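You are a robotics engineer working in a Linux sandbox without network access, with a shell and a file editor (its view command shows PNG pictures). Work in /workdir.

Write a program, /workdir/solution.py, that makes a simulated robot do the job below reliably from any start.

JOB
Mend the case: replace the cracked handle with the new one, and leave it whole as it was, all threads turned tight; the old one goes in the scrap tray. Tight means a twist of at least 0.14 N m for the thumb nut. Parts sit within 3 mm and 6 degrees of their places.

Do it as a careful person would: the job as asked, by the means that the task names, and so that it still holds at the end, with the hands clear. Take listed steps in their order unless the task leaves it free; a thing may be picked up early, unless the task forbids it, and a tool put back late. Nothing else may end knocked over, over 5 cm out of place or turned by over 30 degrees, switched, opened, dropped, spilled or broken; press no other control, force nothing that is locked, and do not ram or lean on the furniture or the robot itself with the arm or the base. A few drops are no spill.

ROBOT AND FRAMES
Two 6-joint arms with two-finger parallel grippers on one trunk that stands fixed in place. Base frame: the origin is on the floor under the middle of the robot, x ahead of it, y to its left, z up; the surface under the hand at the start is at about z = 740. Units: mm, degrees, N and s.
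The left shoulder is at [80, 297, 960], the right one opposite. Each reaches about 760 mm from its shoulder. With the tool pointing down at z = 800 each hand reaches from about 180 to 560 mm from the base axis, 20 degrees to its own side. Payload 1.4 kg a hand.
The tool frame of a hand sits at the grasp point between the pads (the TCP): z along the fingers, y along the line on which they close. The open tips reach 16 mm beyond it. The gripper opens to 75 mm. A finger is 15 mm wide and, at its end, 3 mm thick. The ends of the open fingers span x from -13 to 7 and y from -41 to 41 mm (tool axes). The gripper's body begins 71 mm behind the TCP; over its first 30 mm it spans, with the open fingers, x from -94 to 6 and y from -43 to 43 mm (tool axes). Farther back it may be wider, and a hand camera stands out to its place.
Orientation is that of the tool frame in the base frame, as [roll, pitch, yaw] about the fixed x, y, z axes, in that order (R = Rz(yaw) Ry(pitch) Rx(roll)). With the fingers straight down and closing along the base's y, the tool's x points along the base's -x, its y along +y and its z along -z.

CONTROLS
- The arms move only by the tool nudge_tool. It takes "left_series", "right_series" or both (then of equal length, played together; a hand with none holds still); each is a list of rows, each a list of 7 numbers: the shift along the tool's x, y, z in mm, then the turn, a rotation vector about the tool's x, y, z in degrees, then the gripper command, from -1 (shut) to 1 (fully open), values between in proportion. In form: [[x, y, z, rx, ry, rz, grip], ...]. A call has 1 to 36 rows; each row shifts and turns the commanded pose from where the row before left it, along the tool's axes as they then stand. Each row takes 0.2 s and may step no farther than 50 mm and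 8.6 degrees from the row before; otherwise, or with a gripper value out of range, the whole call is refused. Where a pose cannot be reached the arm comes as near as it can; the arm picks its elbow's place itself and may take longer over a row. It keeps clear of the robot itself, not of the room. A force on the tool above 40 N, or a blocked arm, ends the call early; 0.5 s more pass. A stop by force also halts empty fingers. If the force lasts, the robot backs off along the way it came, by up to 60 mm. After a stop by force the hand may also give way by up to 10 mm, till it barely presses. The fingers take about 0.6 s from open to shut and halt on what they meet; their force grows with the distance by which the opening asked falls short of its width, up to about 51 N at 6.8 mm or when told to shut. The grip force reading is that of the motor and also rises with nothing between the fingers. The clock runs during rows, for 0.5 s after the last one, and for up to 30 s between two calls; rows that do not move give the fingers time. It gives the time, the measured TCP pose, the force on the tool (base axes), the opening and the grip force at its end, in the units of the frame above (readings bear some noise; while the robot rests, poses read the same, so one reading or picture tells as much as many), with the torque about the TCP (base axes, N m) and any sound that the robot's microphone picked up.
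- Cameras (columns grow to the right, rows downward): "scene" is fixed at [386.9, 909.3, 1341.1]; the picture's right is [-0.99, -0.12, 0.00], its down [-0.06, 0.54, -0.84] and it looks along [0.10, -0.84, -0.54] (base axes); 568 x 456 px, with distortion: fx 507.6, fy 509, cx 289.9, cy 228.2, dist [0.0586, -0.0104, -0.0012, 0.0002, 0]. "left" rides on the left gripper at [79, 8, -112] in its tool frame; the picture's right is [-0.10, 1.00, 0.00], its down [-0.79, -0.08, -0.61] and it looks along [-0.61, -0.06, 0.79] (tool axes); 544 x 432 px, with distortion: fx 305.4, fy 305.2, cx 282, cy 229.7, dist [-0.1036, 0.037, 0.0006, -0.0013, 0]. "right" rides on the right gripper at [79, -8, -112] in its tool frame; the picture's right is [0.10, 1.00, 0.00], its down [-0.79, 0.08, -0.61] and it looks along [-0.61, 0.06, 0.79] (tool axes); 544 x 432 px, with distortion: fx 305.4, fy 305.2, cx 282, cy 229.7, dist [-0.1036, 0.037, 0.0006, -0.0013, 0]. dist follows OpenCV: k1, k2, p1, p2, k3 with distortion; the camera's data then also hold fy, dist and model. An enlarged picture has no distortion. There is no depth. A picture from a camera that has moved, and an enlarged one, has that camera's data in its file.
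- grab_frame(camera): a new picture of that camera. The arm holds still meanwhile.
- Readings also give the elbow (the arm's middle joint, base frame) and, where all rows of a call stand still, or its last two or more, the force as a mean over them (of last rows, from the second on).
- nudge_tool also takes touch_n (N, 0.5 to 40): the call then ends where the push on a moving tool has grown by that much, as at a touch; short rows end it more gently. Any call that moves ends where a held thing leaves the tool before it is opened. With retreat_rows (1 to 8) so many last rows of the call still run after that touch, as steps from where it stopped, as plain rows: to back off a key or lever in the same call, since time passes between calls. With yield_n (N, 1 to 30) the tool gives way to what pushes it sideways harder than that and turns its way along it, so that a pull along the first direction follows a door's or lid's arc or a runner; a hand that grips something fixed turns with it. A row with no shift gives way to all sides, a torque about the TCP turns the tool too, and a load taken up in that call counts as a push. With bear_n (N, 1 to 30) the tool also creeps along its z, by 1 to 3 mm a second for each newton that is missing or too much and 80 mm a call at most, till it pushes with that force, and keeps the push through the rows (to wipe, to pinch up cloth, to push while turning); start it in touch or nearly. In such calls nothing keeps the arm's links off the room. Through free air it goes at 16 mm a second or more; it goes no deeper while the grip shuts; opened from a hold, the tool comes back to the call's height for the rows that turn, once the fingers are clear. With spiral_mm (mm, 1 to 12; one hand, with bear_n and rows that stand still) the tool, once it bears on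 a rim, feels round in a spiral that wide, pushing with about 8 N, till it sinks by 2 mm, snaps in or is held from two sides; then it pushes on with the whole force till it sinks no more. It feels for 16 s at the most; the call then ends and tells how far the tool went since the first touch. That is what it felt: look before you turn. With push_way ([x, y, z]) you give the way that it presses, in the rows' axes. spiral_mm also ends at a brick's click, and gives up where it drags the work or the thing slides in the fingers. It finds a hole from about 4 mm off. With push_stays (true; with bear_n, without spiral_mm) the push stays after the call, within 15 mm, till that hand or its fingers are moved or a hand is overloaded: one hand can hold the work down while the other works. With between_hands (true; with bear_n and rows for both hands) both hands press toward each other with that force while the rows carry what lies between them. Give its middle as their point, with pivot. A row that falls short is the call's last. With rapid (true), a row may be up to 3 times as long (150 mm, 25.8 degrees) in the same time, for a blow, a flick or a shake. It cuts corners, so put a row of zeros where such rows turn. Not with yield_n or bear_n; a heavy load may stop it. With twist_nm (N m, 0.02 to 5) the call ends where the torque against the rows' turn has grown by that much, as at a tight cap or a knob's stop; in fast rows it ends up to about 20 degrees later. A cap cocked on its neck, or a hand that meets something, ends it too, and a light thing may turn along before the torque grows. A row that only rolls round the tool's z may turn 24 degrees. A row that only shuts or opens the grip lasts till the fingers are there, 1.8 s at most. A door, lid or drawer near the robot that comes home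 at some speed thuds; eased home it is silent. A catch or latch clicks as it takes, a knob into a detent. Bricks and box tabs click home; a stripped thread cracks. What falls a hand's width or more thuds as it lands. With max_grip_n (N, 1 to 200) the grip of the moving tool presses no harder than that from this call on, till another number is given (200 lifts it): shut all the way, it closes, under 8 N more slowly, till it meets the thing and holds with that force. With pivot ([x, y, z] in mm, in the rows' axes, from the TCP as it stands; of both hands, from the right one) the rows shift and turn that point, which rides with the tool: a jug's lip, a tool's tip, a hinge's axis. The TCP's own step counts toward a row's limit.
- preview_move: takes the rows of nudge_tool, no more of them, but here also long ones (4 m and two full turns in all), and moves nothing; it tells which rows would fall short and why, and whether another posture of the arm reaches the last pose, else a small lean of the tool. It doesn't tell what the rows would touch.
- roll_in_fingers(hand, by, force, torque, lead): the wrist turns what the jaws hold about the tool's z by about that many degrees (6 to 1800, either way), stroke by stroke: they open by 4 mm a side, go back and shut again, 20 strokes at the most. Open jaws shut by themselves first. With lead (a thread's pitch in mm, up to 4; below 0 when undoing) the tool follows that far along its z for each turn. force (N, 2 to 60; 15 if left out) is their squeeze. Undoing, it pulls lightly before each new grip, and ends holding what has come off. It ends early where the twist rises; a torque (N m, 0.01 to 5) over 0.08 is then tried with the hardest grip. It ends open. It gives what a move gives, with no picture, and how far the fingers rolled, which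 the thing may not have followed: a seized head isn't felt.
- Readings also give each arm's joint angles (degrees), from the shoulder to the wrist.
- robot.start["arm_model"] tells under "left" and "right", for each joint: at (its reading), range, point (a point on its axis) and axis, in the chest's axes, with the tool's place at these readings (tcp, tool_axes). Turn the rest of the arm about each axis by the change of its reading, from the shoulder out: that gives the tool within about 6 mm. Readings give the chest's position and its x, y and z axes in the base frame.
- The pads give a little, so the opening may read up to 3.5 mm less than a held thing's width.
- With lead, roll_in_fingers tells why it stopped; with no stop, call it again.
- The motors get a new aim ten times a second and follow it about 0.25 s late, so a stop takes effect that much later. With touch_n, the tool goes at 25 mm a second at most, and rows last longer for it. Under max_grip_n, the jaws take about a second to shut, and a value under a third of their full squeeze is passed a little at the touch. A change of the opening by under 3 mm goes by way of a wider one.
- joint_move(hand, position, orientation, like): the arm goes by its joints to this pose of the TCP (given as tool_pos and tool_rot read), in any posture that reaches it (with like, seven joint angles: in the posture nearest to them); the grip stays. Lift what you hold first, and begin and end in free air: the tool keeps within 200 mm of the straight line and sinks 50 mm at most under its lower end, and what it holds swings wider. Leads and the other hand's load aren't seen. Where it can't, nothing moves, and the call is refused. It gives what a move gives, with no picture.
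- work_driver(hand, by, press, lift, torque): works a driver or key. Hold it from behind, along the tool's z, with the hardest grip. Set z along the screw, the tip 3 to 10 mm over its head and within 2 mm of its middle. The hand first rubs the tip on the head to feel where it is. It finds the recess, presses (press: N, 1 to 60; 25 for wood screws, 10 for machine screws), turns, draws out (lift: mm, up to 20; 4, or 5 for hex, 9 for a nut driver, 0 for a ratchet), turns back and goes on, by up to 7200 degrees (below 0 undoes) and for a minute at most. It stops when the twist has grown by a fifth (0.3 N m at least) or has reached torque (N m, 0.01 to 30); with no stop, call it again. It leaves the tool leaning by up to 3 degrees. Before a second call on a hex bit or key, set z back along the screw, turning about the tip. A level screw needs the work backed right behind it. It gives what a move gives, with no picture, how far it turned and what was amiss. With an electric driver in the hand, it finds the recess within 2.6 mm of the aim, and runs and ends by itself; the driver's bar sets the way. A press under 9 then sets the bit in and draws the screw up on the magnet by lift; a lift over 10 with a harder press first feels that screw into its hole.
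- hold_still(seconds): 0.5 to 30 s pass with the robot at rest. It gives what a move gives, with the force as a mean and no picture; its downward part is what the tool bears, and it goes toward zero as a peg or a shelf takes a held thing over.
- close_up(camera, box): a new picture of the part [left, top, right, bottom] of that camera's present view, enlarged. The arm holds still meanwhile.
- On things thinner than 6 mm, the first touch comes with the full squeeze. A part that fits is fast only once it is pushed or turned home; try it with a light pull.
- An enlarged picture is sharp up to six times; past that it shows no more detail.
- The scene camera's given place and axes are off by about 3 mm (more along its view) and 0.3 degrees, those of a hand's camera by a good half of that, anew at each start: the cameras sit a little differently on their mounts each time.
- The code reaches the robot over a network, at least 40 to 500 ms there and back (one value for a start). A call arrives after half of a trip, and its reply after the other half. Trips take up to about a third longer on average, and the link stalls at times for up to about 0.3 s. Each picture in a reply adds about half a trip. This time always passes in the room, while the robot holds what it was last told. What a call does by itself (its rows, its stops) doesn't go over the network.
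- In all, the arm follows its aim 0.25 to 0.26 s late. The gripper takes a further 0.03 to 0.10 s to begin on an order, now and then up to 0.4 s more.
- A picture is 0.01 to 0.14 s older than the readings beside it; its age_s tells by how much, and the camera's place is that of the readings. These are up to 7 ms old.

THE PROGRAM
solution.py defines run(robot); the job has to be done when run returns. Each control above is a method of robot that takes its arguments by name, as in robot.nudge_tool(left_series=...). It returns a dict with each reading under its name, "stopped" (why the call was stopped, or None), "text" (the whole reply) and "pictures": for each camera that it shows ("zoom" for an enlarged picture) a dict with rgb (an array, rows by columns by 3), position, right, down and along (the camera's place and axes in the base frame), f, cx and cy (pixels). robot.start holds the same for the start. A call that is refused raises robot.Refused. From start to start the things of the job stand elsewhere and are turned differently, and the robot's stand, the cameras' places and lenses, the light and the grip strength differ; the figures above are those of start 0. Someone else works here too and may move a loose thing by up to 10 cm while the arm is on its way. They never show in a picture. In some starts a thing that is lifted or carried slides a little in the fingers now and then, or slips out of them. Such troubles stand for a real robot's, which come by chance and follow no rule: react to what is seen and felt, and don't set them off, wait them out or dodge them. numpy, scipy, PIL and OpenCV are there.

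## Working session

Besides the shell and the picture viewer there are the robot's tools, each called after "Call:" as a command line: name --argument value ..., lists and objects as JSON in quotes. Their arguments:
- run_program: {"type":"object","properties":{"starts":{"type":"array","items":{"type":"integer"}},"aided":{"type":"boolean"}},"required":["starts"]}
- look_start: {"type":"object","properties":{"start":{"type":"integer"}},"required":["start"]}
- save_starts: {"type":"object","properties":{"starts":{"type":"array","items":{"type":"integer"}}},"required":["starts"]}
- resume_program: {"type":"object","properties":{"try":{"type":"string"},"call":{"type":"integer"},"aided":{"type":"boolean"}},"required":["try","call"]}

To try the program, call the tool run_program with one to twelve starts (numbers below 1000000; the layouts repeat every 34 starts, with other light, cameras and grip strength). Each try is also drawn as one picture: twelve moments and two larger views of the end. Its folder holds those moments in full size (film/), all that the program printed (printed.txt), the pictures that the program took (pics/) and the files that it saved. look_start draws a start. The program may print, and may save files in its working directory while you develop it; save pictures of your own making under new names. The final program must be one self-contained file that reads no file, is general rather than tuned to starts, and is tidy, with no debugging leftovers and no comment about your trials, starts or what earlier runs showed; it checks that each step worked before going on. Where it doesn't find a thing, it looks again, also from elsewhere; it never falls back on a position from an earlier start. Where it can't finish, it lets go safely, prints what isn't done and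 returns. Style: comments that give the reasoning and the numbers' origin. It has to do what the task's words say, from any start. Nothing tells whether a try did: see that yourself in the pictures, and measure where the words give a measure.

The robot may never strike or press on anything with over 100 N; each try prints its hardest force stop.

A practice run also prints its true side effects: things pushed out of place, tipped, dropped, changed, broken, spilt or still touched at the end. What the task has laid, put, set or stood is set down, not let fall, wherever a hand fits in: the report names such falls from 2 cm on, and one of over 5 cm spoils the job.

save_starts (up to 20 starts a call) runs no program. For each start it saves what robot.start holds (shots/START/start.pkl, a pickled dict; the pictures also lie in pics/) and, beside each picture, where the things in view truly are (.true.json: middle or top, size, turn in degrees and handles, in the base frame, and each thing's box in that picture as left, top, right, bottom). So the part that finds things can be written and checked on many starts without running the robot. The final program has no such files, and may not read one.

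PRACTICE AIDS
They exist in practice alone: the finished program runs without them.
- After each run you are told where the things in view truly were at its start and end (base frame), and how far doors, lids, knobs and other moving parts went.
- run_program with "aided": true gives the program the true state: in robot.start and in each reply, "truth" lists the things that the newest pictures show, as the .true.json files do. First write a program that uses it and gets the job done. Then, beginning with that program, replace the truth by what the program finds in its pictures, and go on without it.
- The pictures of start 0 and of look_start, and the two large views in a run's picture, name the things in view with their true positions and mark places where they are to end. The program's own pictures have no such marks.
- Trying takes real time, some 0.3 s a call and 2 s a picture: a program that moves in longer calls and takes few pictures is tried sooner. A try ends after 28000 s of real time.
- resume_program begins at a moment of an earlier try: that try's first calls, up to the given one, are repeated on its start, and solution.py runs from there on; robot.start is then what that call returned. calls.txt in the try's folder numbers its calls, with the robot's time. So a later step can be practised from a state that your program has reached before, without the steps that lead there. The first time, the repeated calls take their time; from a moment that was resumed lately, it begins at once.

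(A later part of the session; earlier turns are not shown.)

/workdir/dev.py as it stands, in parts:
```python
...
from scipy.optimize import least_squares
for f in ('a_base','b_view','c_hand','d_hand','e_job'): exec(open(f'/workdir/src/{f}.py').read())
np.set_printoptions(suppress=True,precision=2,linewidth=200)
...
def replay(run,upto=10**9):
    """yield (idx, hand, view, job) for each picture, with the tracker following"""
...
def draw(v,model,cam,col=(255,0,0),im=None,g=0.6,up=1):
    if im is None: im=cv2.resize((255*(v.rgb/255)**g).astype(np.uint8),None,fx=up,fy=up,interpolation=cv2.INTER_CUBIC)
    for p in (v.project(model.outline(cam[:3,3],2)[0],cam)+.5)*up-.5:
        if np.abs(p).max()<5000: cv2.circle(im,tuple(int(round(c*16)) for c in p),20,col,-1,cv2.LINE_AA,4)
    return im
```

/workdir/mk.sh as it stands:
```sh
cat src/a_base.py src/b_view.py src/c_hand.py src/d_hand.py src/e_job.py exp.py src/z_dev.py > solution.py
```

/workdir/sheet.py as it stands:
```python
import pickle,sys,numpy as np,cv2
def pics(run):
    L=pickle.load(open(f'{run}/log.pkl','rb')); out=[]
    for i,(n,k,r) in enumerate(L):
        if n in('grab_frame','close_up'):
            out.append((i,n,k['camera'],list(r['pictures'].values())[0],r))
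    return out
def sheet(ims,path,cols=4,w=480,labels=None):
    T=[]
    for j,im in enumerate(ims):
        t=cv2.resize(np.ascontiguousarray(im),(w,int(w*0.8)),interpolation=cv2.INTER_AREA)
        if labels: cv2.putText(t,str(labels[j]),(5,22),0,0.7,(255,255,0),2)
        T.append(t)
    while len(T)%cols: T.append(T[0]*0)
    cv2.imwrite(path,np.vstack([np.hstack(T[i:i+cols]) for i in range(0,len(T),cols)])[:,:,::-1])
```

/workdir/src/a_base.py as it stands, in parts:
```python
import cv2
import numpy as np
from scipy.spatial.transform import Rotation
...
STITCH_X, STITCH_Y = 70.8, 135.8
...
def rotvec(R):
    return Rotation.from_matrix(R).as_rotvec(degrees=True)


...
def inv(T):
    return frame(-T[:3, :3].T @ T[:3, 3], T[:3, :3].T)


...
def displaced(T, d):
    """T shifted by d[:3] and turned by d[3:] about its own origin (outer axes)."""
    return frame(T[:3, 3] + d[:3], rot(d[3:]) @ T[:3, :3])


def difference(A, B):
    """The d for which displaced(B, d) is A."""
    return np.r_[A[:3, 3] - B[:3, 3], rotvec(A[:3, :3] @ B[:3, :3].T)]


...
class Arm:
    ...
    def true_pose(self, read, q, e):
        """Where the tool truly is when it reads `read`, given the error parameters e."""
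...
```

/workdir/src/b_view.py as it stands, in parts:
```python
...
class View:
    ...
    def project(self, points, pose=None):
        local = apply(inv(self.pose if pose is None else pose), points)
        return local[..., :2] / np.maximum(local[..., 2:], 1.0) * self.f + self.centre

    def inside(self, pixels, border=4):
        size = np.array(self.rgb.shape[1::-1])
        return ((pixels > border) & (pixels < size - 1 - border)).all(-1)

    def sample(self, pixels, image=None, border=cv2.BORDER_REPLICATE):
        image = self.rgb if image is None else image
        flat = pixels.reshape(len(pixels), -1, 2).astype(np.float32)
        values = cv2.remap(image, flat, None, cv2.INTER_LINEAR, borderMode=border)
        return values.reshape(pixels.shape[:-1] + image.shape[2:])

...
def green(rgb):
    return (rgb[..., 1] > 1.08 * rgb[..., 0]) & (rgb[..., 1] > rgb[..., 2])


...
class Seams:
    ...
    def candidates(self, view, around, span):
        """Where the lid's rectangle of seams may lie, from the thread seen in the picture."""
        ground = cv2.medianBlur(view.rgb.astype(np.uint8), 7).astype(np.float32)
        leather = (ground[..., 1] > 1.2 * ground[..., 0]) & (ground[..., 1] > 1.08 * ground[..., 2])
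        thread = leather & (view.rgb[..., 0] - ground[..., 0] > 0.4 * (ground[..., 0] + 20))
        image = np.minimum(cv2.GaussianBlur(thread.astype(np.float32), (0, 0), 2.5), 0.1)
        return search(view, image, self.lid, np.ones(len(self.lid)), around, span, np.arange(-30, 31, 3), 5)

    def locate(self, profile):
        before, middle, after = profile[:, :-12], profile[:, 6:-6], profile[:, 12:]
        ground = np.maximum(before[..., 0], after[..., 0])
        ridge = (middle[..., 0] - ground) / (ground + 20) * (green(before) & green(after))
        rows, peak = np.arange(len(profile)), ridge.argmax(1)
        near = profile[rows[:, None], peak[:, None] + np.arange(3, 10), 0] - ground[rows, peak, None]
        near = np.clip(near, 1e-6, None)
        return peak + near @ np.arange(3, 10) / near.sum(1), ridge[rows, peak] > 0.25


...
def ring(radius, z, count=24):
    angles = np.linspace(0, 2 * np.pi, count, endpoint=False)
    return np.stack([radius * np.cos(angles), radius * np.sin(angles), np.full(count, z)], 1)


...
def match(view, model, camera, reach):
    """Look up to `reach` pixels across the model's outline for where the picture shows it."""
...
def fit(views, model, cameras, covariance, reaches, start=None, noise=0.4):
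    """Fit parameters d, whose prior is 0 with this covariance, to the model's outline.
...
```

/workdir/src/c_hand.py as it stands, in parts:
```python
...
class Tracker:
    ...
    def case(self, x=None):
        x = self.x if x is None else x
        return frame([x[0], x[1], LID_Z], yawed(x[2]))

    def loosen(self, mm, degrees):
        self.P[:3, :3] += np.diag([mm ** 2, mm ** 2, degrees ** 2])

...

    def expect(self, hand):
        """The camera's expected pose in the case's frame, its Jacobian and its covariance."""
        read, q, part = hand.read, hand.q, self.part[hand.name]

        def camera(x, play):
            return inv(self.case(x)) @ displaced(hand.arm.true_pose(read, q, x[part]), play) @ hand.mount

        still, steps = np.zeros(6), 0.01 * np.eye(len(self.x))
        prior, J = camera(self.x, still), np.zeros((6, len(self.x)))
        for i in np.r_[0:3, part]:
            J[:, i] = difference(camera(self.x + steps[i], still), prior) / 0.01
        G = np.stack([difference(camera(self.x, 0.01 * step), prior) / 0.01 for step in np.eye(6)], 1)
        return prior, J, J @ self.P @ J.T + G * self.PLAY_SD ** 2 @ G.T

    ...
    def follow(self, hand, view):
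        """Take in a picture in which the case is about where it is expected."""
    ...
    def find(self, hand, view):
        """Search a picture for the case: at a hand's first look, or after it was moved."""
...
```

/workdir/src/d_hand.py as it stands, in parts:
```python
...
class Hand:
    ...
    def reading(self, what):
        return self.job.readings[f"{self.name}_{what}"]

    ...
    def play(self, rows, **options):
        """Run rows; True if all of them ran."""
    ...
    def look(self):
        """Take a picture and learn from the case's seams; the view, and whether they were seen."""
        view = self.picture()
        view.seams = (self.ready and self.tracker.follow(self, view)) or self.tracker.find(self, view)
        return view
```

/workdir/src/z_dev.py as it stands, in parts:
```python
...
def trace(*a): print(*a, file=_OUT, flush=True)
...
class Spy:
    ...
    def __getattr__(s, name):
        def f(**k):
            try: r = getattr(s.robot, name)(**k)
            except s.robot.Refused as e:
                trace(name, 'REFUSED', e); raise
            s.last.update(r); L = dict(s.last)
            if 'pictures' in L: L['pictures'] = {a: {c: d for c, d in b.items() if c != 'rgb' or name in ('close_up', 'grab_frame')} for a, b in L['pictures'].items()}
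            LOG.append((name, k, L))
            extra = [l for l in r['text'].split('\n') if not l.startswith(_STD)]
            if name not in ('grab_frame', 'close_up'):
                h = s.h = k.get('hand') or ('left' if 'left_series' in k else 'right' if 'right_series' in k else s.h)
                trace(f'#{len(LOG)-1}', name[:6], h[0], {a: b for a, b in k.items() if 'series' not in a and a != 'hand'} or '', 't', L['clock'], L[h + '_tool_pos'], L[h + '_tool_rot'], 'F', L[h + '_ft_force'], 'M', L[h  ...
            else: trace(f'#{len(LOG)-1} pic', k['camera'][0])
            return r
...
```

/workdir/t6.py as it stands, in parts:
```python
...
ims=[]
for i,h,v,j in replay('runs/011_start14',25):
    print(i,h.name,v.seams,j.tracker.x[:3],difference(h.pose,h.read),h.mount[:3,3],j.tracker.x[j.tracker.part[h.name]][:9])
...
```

View /workdir/v/a.png

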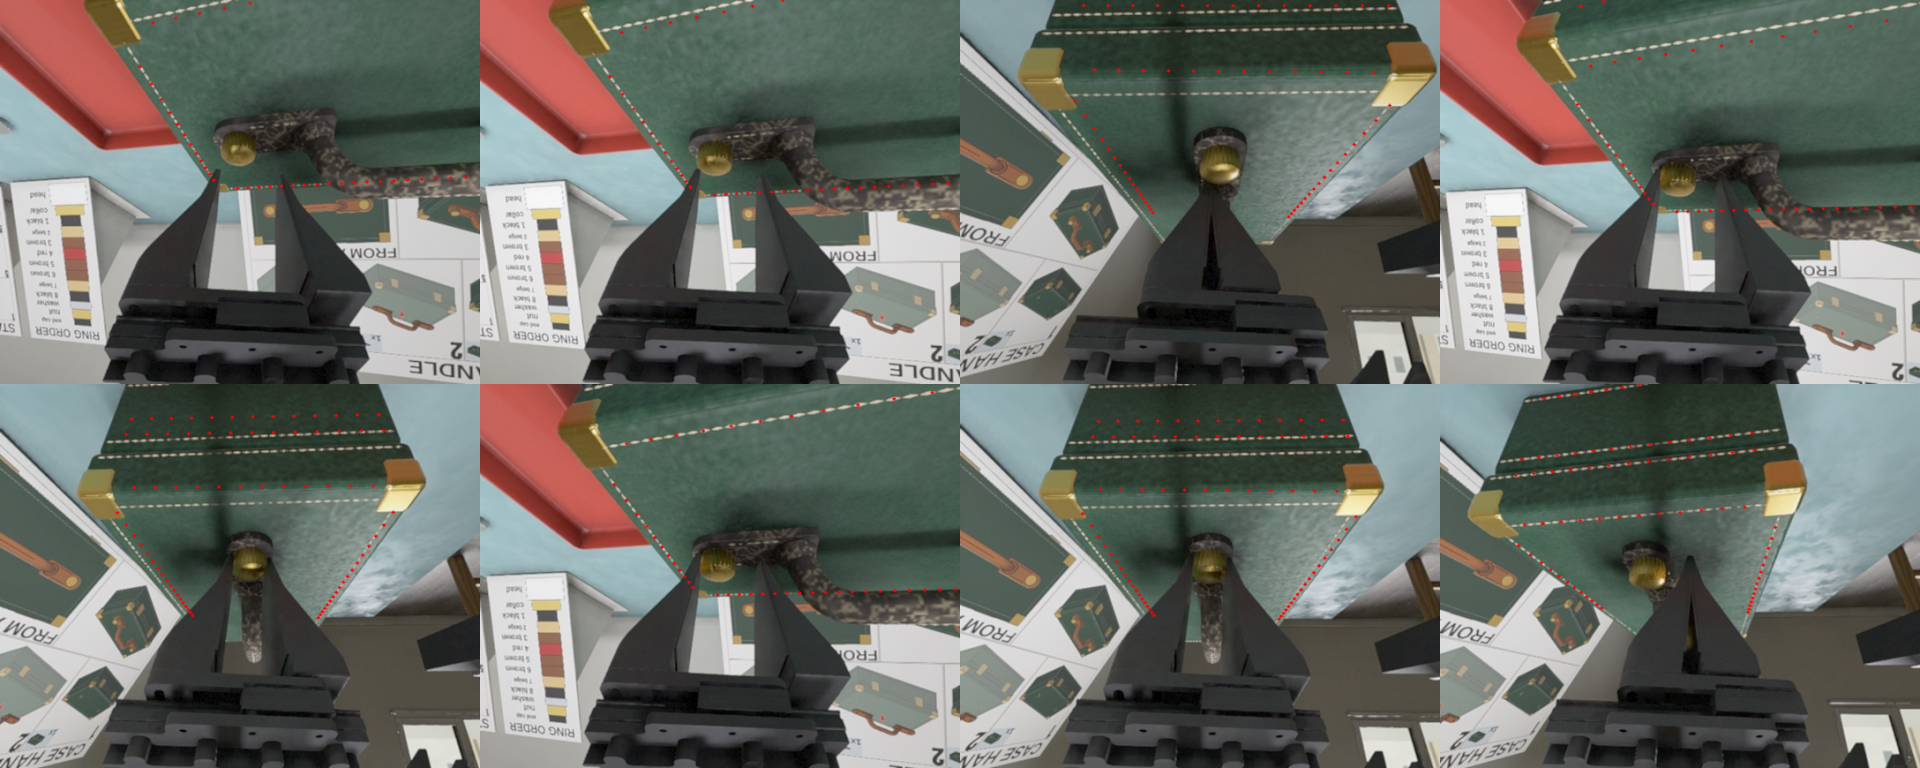

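```bash
cd /workdir && python - <<'E'
s=open('src/c_hand.py').read()
a=s.index('    def expect(self, hand')
s=s[:a]+'''    def expect(self, hand, play):
        """The camera's expected pose in the case's frame, its Jacobian and its covariance."""
        read, q, part = hand.read, hand.q, self.part[hand.name]

        def camera(x, offset):
            return inv(self.case(x)) @ displaced(hand.arm.true_pose(read, q, x[part]), offset) @ hand.mount

        still, steps = np.zeros(6), 0.01 * np.eye(len(self.x))
        prior, J = camera(self.x, still), np.zeros((6, len(self.x)))
        for i in np.r_[0:3, part]:
            J[:, i] = difference(camera(self.x + steps[i], still), prior) / 0.01
        G = np.stack([difference(camera(self.x, 0.01 * step), prior) / 0.01 for step in np.eye(6)], 1)
        return prior, J, J @ self.P @ J.T + G * (play * self.PLAY_SD) ** 2 @ G.T

    def measure(self, hand, view, slack, reaches, place=None):
        """What a picture would teach if the case had been shifted by about `slack` mm.

        The fit starts from the expected place of the case or from the one given.  The
        result counts the pieces of seam found (0 for an unsound fit) and holds the new state.
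        """
        x, P = self.x, self.P
        self.x, self.P = x.copy(), P.copy()
        self.loosen(slack, slack / 4)
        if slack > 20:
            self.x[:3] = *place[:2, 3], rotvec(place[:3, :3])[2]
        prior, J, S = self.expect(hand, 1 + min(slack, 8) / 2)      # a pressing arm also bends
        start = None if place is None else difference(inv(place) @ view.pose, prior)
        d, after, found = fit([view], self.SEAMS, lambda d: [displaced(prior, d)], S, reaches, start)
        gain = self.P @ J.T @ np.linalg.inv(S)
        state = self.x + gain @ d, self.P - gain @ (S - after) @ gain.T
        self.x, self.P = x, P
        camera, lid = displaced(prior, d), found[found[:, 2] == 0]
        # Handle, fingers and shadows hide some of the lid's seams, but not two thirds.
        in_view = view.inside(view.project(self.SEAMS.lid, camera)).sum()
        sound = len(lid) >= max(8, in_view / 3) and d @ np.linalg.solve(S, d) < 40
        # One seam can confirm an old place; a new one takes seams that run both ways.
        long_ones = (np.abs(lid[:, 0]) == STITCH_X).sum()
        both_ways = min(long_ones, len(lid) - long_ones) >= 3
        sound &= both_ways or (slack == 0 and place is None)
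        return SimpleNamespace(count=len(found) * sound, both_ways=both_ways, camera=camera, state=state)

    def update(self, hand, view):
        """Learn from a picture, by the mildest assumption that fits; False if none does."""
        fits = []
        if hand.ready:
            fits = [self.measure(hand, view, slack, reaches) for slack, reaches in
                    ((0, (8, 4, 2)), (0, (20, 8, 4, 2)), (3, (20, 8, 4, 2)), (8, (45, 20, 8, 4, 2)))]
        if not any(f.count and f.both_ways for f in fits):
            anew = [self.measure(hand, view, slack, (12, 6, 3, 2), place)
                    for place in self.SEAMS.candidates(view, self.case(), 160) for slack in (0, 60)[not self.found:]]
            fits += [f for f in anew if f.count >= 30]
        best = fits and reduce(lambda a, b: b if b.count > 1.1 * a.count + 1 else a, fits)
        if not best or not best.count:
            return False
        self.x, self.P = best.state
        view.pose = self.case() @ best.camera
        modelled = hand.arm.true_pose(hand.read, hand.q, self.x[self.part[hand.name]])
        self.play[hand.name] = difference(view.pose @ inv(hand.mount), modelled)
        self.found = True
        trace("   seams", best.count, best.both_ways, [f.count for f in fits], self.x[:3])
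        return best.both_ways
'''
open('src/c_hand.py','w').write(s)
s=open('src/a_base.py').read()
s=s.replace("import cv2\n","from functools import reduce\nfrom types import SimpleNamespace\n\nimport cv2\n",1)
open('src/a_base.py','w').write(s)
s=open('src/d_hand.py').read()
s=s.replace("(self.ready and self.tracker.follow(self, view)) or self.tracker.find(self, view)","self.tracker.update(self, view)")
open('src/d_hand.py','w').write(s)
s=open('dev.py').read()
s=s.replace("for f in (","TR=[]\ndef trace(*a): TR.append(a)\nfor f in (",1)
open('dev.py','w').write(s)
E
cat > t1.py <<'E'
from dev import *
import sys
for run in sys.argv[1:]:
    out=[];t=time.time();n=0
    for i,h,v,j in replay('runs/'+run):
        if v.seams is None: continue
        T=j.tracker; n+=1
        if TR: a=TR[-1]; out.append(f'{a[1]}{"+" if a[2] else ""}({a[3].index(a[1])})')
        else: out.append('NONE')
        TR.clear()
    print(run,' '.join(out),T.x[:3],(time.time()-t)/n)
E
python t1.py 011_start14 011_start0 011_start2 011_start8 010_start14 009_start{0,1,3,7,8,9,12,14,15,24,28,30}
```

```text
011_start14 82+(0) 68+(0) 47+(1) 19+(0) 21+(0) 48+(3) 23+(1) 61+(2) 19+(0) 58+(3) 23+(1) 57+(2) 33+(1) 57+(3) 41+(0) 31+(4) NONE 29+(3) NONE 30+(3) NONE 30+(3) NONE 30+(3) NONE 29+(3) NONE 30+(2) NONE 30+(2) NONE 31+(2) NONE 31+(2) NONE 31+(2) NONE 31+(2) NONE 30+(2) NONE 31+(2) NONE 31+(2) NONE 32+(2) NONE 31+(2) NONE 31+(0) NONE 31+(2) NONE 32+(2) NONE 38+(3) NONE [549.   133.87   5.1 ] 0.35120488049691184
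011_start0 82+(0) 31+(1) 31+(0) 25+(0) 33+(0) 26+(0) 34+(0) 28+(0) 32+(0) 26+(0) 34+(0) 27+(0) 31+(0) 27+(0) 33+(0) 28+(0) 33+(0) 26+(0) 33+(0) 26+(0) 33+(0) 28+(0) 34+(0) 26+(0) 34+(0) 27+(0) 34+(0) 27+(0) 34+(0) 26+(0) 34+(0) 26+(0) 33+(0) 27+(0) 35+(0) 28+(0) 35+(0) 28+(0) 33+(0) 26+(0) 34+(0) 23+(0) 33+(0) 30+(0) 34+(0) 29+(0) 32+(0) 35+(0) 34+(0) 34+(0) 33+(0) 27+(0) 37+(0) 35+(0) 33+(0) 34+(0) 27+(0) 37+(0) 37+(0) 35+(0) 35+(0) 34+(0) 28+(0) 35+(0) [510.88 144.69   1.29] 0.08173768222332001
011_start2 89+(0) 90+(0) 51+(0) 33+(0) 29+(0) 41+(0) 28+(0) 41+(0) 29+(0) 41+(0) 29+(0) 41+(0) 28+(0) 41+(0) 29+(0) 41+(0) 27+(0) 41+(0) 29+(0) 41+(0) 29+(0) 41+(0) 28+(0) 41+(0) 27+(0) 41+(0) 48+(0) 45+(0) 42+(0) 48+(0) 39+(0) 39+(0) 42+(0) 41+(0) 41+(0) 41+(0) 27+(0) 41+(0) 40+(0) 41+(0) 41+(0) 41+(0) 27+(0) 41+(0) 43+(0) 41+(0) 41+(0) 42+(0) 27+(2) 42+(0) 42+(0) 41+(0) 41+(0) 41+(0) 27+(0) 41+(0) 42+(0) 42+(0) 41+(0) 41+(0) 28+(0) 41+(0) [412.94  -7.48  -1.13] 0.09395518226008262
011_start8 69+(0) 74+(0) 54+(0) 31+(0) 29+(0) 49+(0) 27+(0) 49+(0) 26+(0) 49+(0) 28+(0) 49+(0) 28+(0) 49+(0) 28+(0) 48+(0) 28+(0) 48+(0) 29+(0) 48+(0) 27+(0) 48+(0) 28+(0) 49+(0) 27+(0) 49+(0) 28+(0) 30+(0) 49+(0) [451.37 -57.23  -1.12] 0.10544520410998114
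010_start14 87+(0) 30+(0) 22+(0) 16+(0) 17+(0) 14+(0) 16+(0) 18+(0) 25+(0) 16+(0) 20+(0) 25+(0) 17+(0) 19+(0) 20+(0) 17+(0) 17+(0) 17+(0) 16+(0) 18+(0) 16+(2) 16+(0) 19+(0) 18+(0) 16+(0) [518.34  99.21  -1.07] 0.0856365966796875
009_start0 86+(0) 75+(0) 69+(0) [516.1  147.07  -0.42] 0.4130705992380778
009_start1 66+(0) 55+(0) 46+(0) [416.14 153.8    0.73] 0.4248739878336589
009_start3 81+(0) 61+(0) 84+(0) [463.72   4.99   1.41] 0.4303429126739502
009_start7 71+(0) 59+(0) 89+(0) [415.82 -52.79  -1.38] 0.38712747891743976
009_start8 65+(0) 56+(0) 77+(0) [455.61 -54.18  -1.55] 0.41458725929260254
009_start9 82+(0) 51+(0) 68+(0) [419.08  51.36   0.12] 0.4602019786834717
009_start12 69+(0) 55+(0) 74+(0) [507.55  52.17   0.45] 0.4796296755472819
009_start14 84+(0) 62+(0) 75+(0) [507.58 100.64  -0.47] 0.49300607045491535
009_start15 79+(0) 70+(0) 62+(0) [419.46   0.19   0.71] 0.4709757963816325
009_start24 72+(0) 61+(0) 81+(0) [409.79 -52.69  -0.68] 0.46158067385355633
009_start28 100+(0) 60+(0) 75+(0) [465.23 152.12   0.73] 0.4310643672943115
009_start30 63+(0) 55+(0) 59+(0) [418.1  -52.52  -1.39] 0.3986523946126302
```

```bash
cd /workdir && cat > t2.py <<'E'
from dev import *
ims=[]
k=0
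for i,h,v,j in replay('runs/011_start14',100):
    if v.seams is None: continue
    k+=1
    if k in (3,4,6,7,15,16,17,18):
        T=j.tracker; cam=inv(T.case())@v.pose
        ims.append(draw(v,T.SEAMS,cam))
        print(k,i,v.seams,T.x[:3],TR[-1:], T.play['left'],cam[:3,3], [(t['centre'],t['yaw']) for t in j.readings.get('truth',[]) if t['name']=='case'])
    TR.clear()
sheet(ims,'v/a.png',cols=4,w=480)
E
python t2.py
```

```text
3 10 True [506.46 101.1   -1.02] [('   seams', np.int64(47), np.True_, [np.int64(23), np.int64(47), np.int64(47), np.int64(47)], array([506.46, 101.1 ,  -1.02]))] [-0.57  0.18 -0.08  0.16 -0.23  0.  ] [ -91.1  -170.22  130.62] [([513.0, 100.0, 796.0], -90.0)]
4 12 True [504.8  104.18  -0.26] [('   seams', np.int64(19), np.True_, [np.int64(19), np.int64(14), np.int64(18), np.int64(18)], array([504.8 , 104.18,  -0.26]))] [-0.57  0.18 -0.08  0.16 -0.23  0.  ] [-119.56  -63.32  104.89] [([513.0, 100.0, 796.0], -90.0)]
6 22 True [506.59 107.76  -0.18] [('   seams', np.int64(48), np.True_, [np.int64(0), np.int64(0), np.int64(0), np.int64(48)], array([506.59, 107.76,  -0.18]))] [-0.57  0.18 -0.08  0.16 -0.23  0.  ] [   2.34 -213.1    78.83] [([514.0, 100.0, 796.0], -90.0)]
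7 24 True [503.54 104.73  -0.34] [('   seams', np.int64(23), np.True_, [np.int64(0), np.int64(23), np.int64(23), np.int64(23)], array([503.54, 104.73,  -0.34]))] [-0.57  0.18 -0.08  0.16 -0.23  0.  ] [-122.51  -64.93   85.38] [([514.0, 100.0, 796.0], -90.0)]
15 54 True [522.1  107.15   3.8 ] [('   seams', np.int64(41), np.True_, [np.int64(41), np.int64(41), np.int64(41), np.int64(41)], array([522.1 , 107.15,   3.8 ]))] [-0.57  0.18 -0.08  0.16 -0.23  0.  ] [-140.45  -62.93   86.48] [([529.0, 105.0, 796.0], -85.0)]
16 62 True [540.2  130.05   5.13] [('   seams', np.int64(31), np.True_, [np.int64(0), np.int64(0), np.int64(0), np.int64(0), np.int64(31), np.int64(31)], array([540.2 , 130.05,   5.13]))] [-0.57  0.18 -0.08  0.16 -0.23  0.  ] [ -29.17 -244.26  103.27] [([529.0, 105.0, 796.0], -85.0)]
17 64 False [540.2  130.05   5.13] [] [-0.57  0.18 -0.08  0.16 -0.23  0.  ] [-148.18  -87.4    84.03] [([529.0, 105.0, 796.0], -85.0)]
18 68 True [539.93 134.08   5.4 ] [('   seams', np.int64(29), np.True_, [np.int64(0), np.int64(0), np.int64(0), np.int64(29)], array([539.93, 134.08,   5.4 ]))] [-0.57  0.18 -0.08  0.16 -0.23  0.  ] [ -30.88 -247.67   96.76] [([529.0, 105.0, 796.0], -85.0)]
```

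View /workdir/v/a.png

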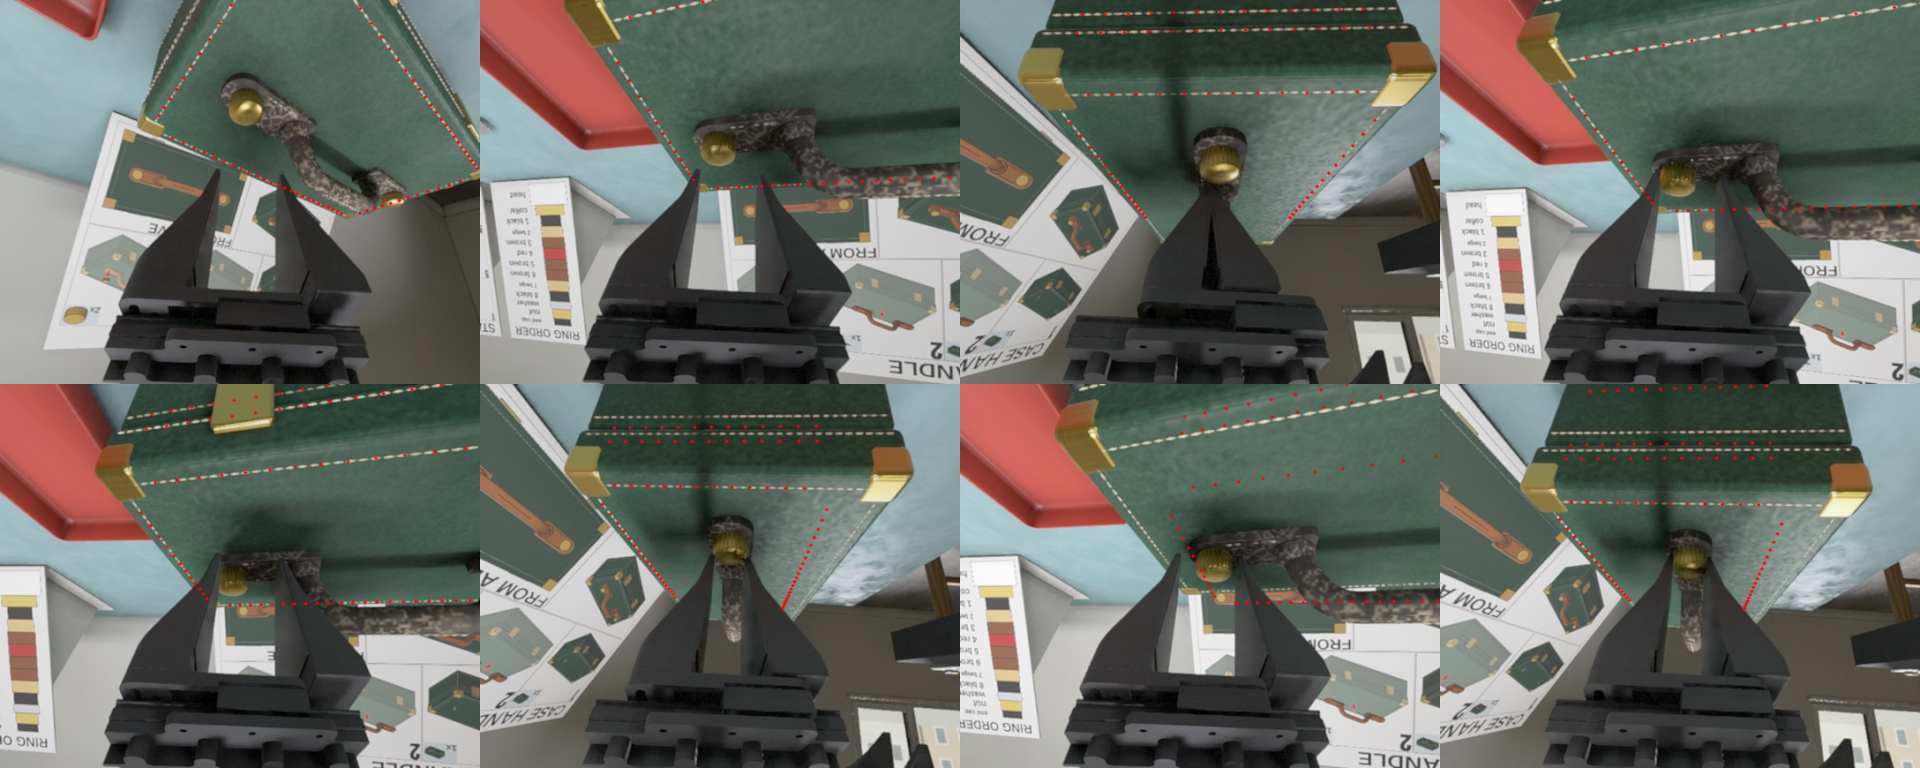

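```bash
cd /workdir && python - <<'E'
s=open('src/c_hand.py').read()
s=s.replace('''        # Handle, fingers and shadows hide some of the lid's seams, but not two thirds.
        in_view = view.inside(view.project(self.SEAMS.lid, camera)).sum()
        sound = len(lid) >= max(8, in_view / 3) and d @ np.linalg.solve(S, d) < 40
''','''        # Handle and fingers hide some of the seams, but bare leather in their place is a wrong fit.
        bare = self.SEAMS.bare(view, camera)
        sound = len(lid) >= max(8, 3 * bare) and d @ np.linalg.solve(S, d) < 40
''').replace("count=len(found) * sound,","count=(len(found) - bare) * sound, bare=bare,").replace("[f.count for f in fits]","[int(f.count) for f in fits], [int(f.bare) for f in fits]")
open('src/c_hand.py','w').write(s)
s=open('src/b_view.py').read()
s=s.replace('''    def locate(self, profile):
        before, middle''','''    def bare(self, view, camera):
        """How many pieces of the lid's seams, seen from this camera, would lie on plain leather."""
        pixels = view.project(self.lid, camera)
        leather = view.inside(pixels) & green(view.sample(pixels[:, None] + ring(4, 0, 8)[:, :2])).all(1)
        stitched = match(view, self, camera, 2)[0]
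        return sum(not (stitched == point).all(1).any() for point in self.lid[leather])

    def locate(self, profile):
        before, middle''')
open('src/b_view.py','w').write(s)
E
sed -i 's/({a\[3\].index(a\[1\])})/({a[3].index(a[1])},{a[4][a[3].index(a[1])]})/' t1.py
python t1.py 011_start14 011_start0 011_start8 010_start14 009_start{0,1,3,7,8,9,12,14,15,24,28,30}
```

```text
011_start14 81+(0,1) NONE NONE NONE NONE NONE NONE NONE NONE NONE NONE NONE NONE NONE NONE NONE NONE NONE NONE NONE NONE NONE NONE NONE NONE NONE NONE NONE NONE NONE NONE NONE NONE NONE NONE NONE NONE NONE NONE NONE NONE NONE NONE NONE NONE NONE NONE NONE NONE NONE NONE NONE NONE NONE NONE NONE 40+(0,0) [513.76 109.32   2.44] 0.6581884434348658
011_start0 76+(0,6) 31+(1,0) 31+(0,0) 25+(0,0) 33+(0,0) 26+(0,0) 34+(0,0) 28+(0,0) 32+(0,0) 26+(0,0) 34+(0,0) 27+(0,0) 30+(0,1) 27+(0,0) 33+(0,0) 28+(0,0) 33+(0,0) 26+(0,0) 33+(0,0) 26+(0,0) 33+(0,0) 28+(0,0) 34+(0,0) 26+(0,0) 34+(0,0) 27+(0,0) 34+(0,0) 27+(0,0) 34+(0,0) 26+(0,0) 34+(0,0) 26+(0,0) 32+(0,1) 27+(0,0) 35+(0,0) 28+(0,0) 35+(0,0) 28+(0,0) 32+(0,1) 26+(0,0) 33+(0,1) 23+(0,0) 33+(0,0) 30+(0,0) 34+(0,0) 29+(0,0) 32+(0,0) 35+(0,0) 33+(0,1) 34+(0,0) 33+(0,0) 27+(0,0) 37+(0,0) 35+(0,0) 33+(0,0) 34+(0,0) 27+(0,0) 37+(0,0) 37+(0,0) 35+(0,0) 35+(0,0) 34+(0,0) 28+(0,0) 35+(0,0) [510.88 144.69   1.29] 0.0809297189116478
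011_start8 65+(0,4) 72+(0,2) 53+(0,1) 31+(0,0) 29+(0,0) 48+(0,1) 27+(0,0) 47+(0,2) 26+(0,0) 48+(0,1) 28+(0,0) 48+(0,1) 28+(0,0) 47+(0,2) 28+(0,0) 46+(0,2) 28+(0,0) 46+(0,2) 29+(0,0) 46+(0,2) 27+(0,0) 46+(0,2) 28+(0,0) 49+(0,0) 27+(0,0) 48+(0,1) 28+(0,0) 30+(0,0) 49+(0,0) [451.37 -57.23  -1.12] 0.11263631952219996
010_start14 86+(0,1) 30+(0,0) 22+(0,0) 16+(0,0) 17+(0,0) 13+(0,1) 15+(0,1) 17+(0,1) 25+(0,0) 16+(0,0) 20+(0,0) 25+(0,0) 17+(0,0) 19+(0,0) 19+(0,1) 17+(0,0) 16+(0,1) 16+(0,1) 16+(0,0) 17+(0,1) 15+(2,1) 16+(0,0) 19+(0,0) 18+(0,0) 16+(0,0) [518.34  99.21  -1.07] 0.09051197052001952
009_start0 82+(0,4) 72+(0,3) 63+(0,6) [516.1  147.07  -0.42] 0.5108144283294678
009_start1 48+(0,18) 50+(0,5) 33+(0,13) [416.14 153.8    0.73] 0.4349968433380127
009_start3 75+(0,6) 60+(0,1) 82+(0,2) [463.72   4.99   1.41] 0.45373209317525226
009_start7 66+(0,5) 59+(0,0) 86+(0,3) [415.82 -52.79  -1.38] 0.43854443232218426
009_start8 63+(0,2) 56+(0,0) 76+(0,1) [455.61 -54.18  -1.55] 0.44054873784383136
009_start9 82+(0,0) 51+(0,0) 64+(0,4) [419.08  51.36   0.12] 0.4611322085062663
009_start12 67+(0,2) 50+(0,5) 70+(0,4) [507.55  52.17   0.45] 0.4620574315388997
009_start14 83+(0,1) 55+(0,7) 75+(0,0) [507.58 100.64  -0.47] 0.46388665835062665
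009_start15 79+(0,0) 70+(0,0) 56+(0,6) [419.46   0.19   0.71] 0.4327097733815511
009_start24 70+(0,2) 60+(0,1) 77+(0,4) [409.79 -52.69  -0.68] 0.4434245427449544
009_start28 98+(0,2) 57+(0,3) 68+(0,7) [465.23 152.12   0.73] 0.508873462677002
009_start30 56+(0,7) 55+(0,0) NONE [429.98 -48.88   0.19] 0.4372894763946533
```

```bash
cd /workdir && python - <<'E'
s=open('src/b_view.py').read()
s=s.replace('''        pixels = view.project(self.lid, camera)
        leather = view.inside(pixels) & green(view.sample(pixels[:, None] + ring(4, 0, 8)[:, :2])).all(1)
        stitched = match(view, self, camera, 2)[0]
        return sum(not (stitched == point).all(1).any() for point in self.lid[leather])
''','''        pixels = view.project(self.lid, camera)
        steps = np.arange(-5.0, 6)
        patch = view.sample(pixels[:, None] + np.stack(np.meshgrid(steps, steps), -1).reshape(-1, 2))
        red = patch[..., 0]                   # the thread is far redder than the leather
        plain = green(patch).all(1) & (red.max(1) - np.median(red, 1) < 0.3 * (np.median(red, 1) + 20))
        return (plain & view.inside(pixels)).sum()
''')
open('src/b_view.py','w').write(s)
E
python t1.py 011_start14 010_start14 009_start{0,1,3,7,8,9,12,14,15,24,28,30}
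```

```text
011_start14 82+(0,0) 66+(0,2) 47+(1,0) 19+(0,0) 21+(0,0) 48+(3,0) 23+(1,0) 61+(2,0) 19+(0,0) 58+(3,0) 23+(1,0) 57+(2,0) 33+(1,0) 57+(3,0) 41+(0,0) NONE 25+(0,0) NONE 24+(0,0) NONE 25+(0,0) NONE 24+(0,0) NONE 23+(0,0) NONE 25+(0,0) NONE 26+(0,0) NONE 24+(0,0) NONE 24+(0,0) NONE 25+(0,0) NONE 27+(0,0) NONE 26+(0,0) NONE 26+(0,0) NONE 24+(0,0) NONE 25+(0,0) NONE 24+(0,0) NONE 27+(0,0) NONE 27+(0,0) NONE 19+(0,0) NONE 25+(0,0) NONE NONE [520.62 108.52   4.22] 0.34562310419584574
010_start14 87+(0,0) 30+(0,0) 22+(0,0) 16+(0,0) 17+(0,0) 14+(0,0) 16+(0,0) 18+(0,0) 25+(0,0) 16+(0,0) 20+(0,0) 25+(0,0) 17+(0,0) 19+(0,0) 20+(0,0) 17+(0,0) 17+(0,0) 17+(0,0) 16+(0,0) 18+(0,0) 16+(2,0) 16+(0,0) 19+(0,0) 18+(0,0) 16+(0,0) [518.34  99.21  -1.07] 0.08788796424865723
009_start0 86+(0,0) 75+(0,0) 69+(0,0) [516.1  147.07  -0.42] 0.44370253880818683
009_start1 66+(0,0) 55+(0,0) 46+(0,0) [416.14 153.8    0.73] 0.4348284403483073
009_start3 81+(0,0) 61+(0,0) 84+(0,0) [463.72   4.99   1.41] 0.43407368659973145
009_start7 71+(0,0) 59+(0,0) 89+(0,0) [415.82 -52.79  -1.38] 0.44463300704956055
009_start8 65+(0,0) 56+(0,0) 77+(0,0) [455.61 -54.18  -1.55] 0.4494489828745524
009_start9 82+(0,0) 51+(0,0) 66+(0,2) [419.08  51.36   0.12] 0.45008571942647296
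009_start12 69+(0,0) 55+(0,0) 74+(0,0) [507.55  52.17   0.45] 0.4499453703562419
009_start14 84+(0,0) 62+(0,0) 75+(0,0) [507.58 100.64  -0.47] 0.4181949297587077
009_start15 79+(0,0) 70+(0,0) 62+(0,0) [419.46   0.19   0.71] 0.4256918430328369
009_start24 72+(0,0) 61+(0,0) 81+(0,0) [409.79 -52.69  -0.68] 0.48291460673014325
009_start28 100+(0,0) 60+(0,0) 75+(0,0) [465.23 152.12   0.73] 0.43253056208292645
009_start30 63+(0,0) 55+(0,0) 59+(0,0) [418.1  -52.52  -1.39] 0.4615512688954671
```

```bash
cd /workdir && cat > t2.py <<'E'
from dev import *
ims=[]
k=0
for i,h,v,j in replay('runs/011_start14',100):
    if v.seams is None: continue
    k+=1
    if k in (14,16,18):
        T=j.tracker; cam=inv(T.case())@v.pose
        ims.append(draw(v,T.SEAMS,cam)); print(k,i,cam[:3,3],h.q,h.read[:3,3],h.reading('ft_force'))
        for sl,r in ((0,(8,4,2)),(3,(20,8,4,2)),(8,(45,20,8,4,2))):
            f=T.measure(h,v,sl,r); print('  ',f.count,f.bare,f.camera[:3,3]); ims.append(draw(v,T.SEAMS,f.camera))
print(T.x[T.part['right']], np.sqrt(np.diag(T.P))[T.part['right']])
sheet(ims,'v/a.png',cols=4,w=480)
E
python t2.py
```

```text
14 52 [ -38.43 -227.5    79.38] [ 31.   54.7  50.6  51.7  66.  -51.4] [517.8  17.8 874. ] [-6.3, -2.5, -2.4]
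   59 0 [ -38.69 -227.41   79.32]
   57 0 [ -38.53 -227.46   79.37]
   58 0 [ -38.49 -227.5    79.36]
16 62 [  -5.52 -224.58   98.83] [ 29.5  57.9  39.3  54.2  64.  -56.8] [551.8  24.1 906.8] [4.5, 2.7, 4.0]
   0 29 [  -6.31 -224.42   99.75]
   0 29 [  -8.03 -224.32   99.81]
   0 17 [  -5.96 -215.95   98.68]
18 68 [  -5.54 -225.06   94.07] [ 29.7  58.5  39.6  53.9  64.3 -57. ] [550.7  25.  899.5] [5.4, 3.8, 3.2]
   0 27 [  -5.14 -224.41   93.22]
   0 27 [  -6.81 -224.02   93.8 ]
   0 16 [  -4.52 -217.05   92.48]
[-0.69  0.58 -0.09  4.84  0.36  3.66  0.37 -0.14 -0.02  0.98  0.05  0.72 -0.1   0.09 -1.4   2.36  0.77 -0.41  0.26] [0.55 0.55 0.68 0.55 0.29 0.36 0.22 0.38 0.79 1.95 1.94 1.79 0.27 0.28 0.84 0.6  1.24 0.23 0.18]
```

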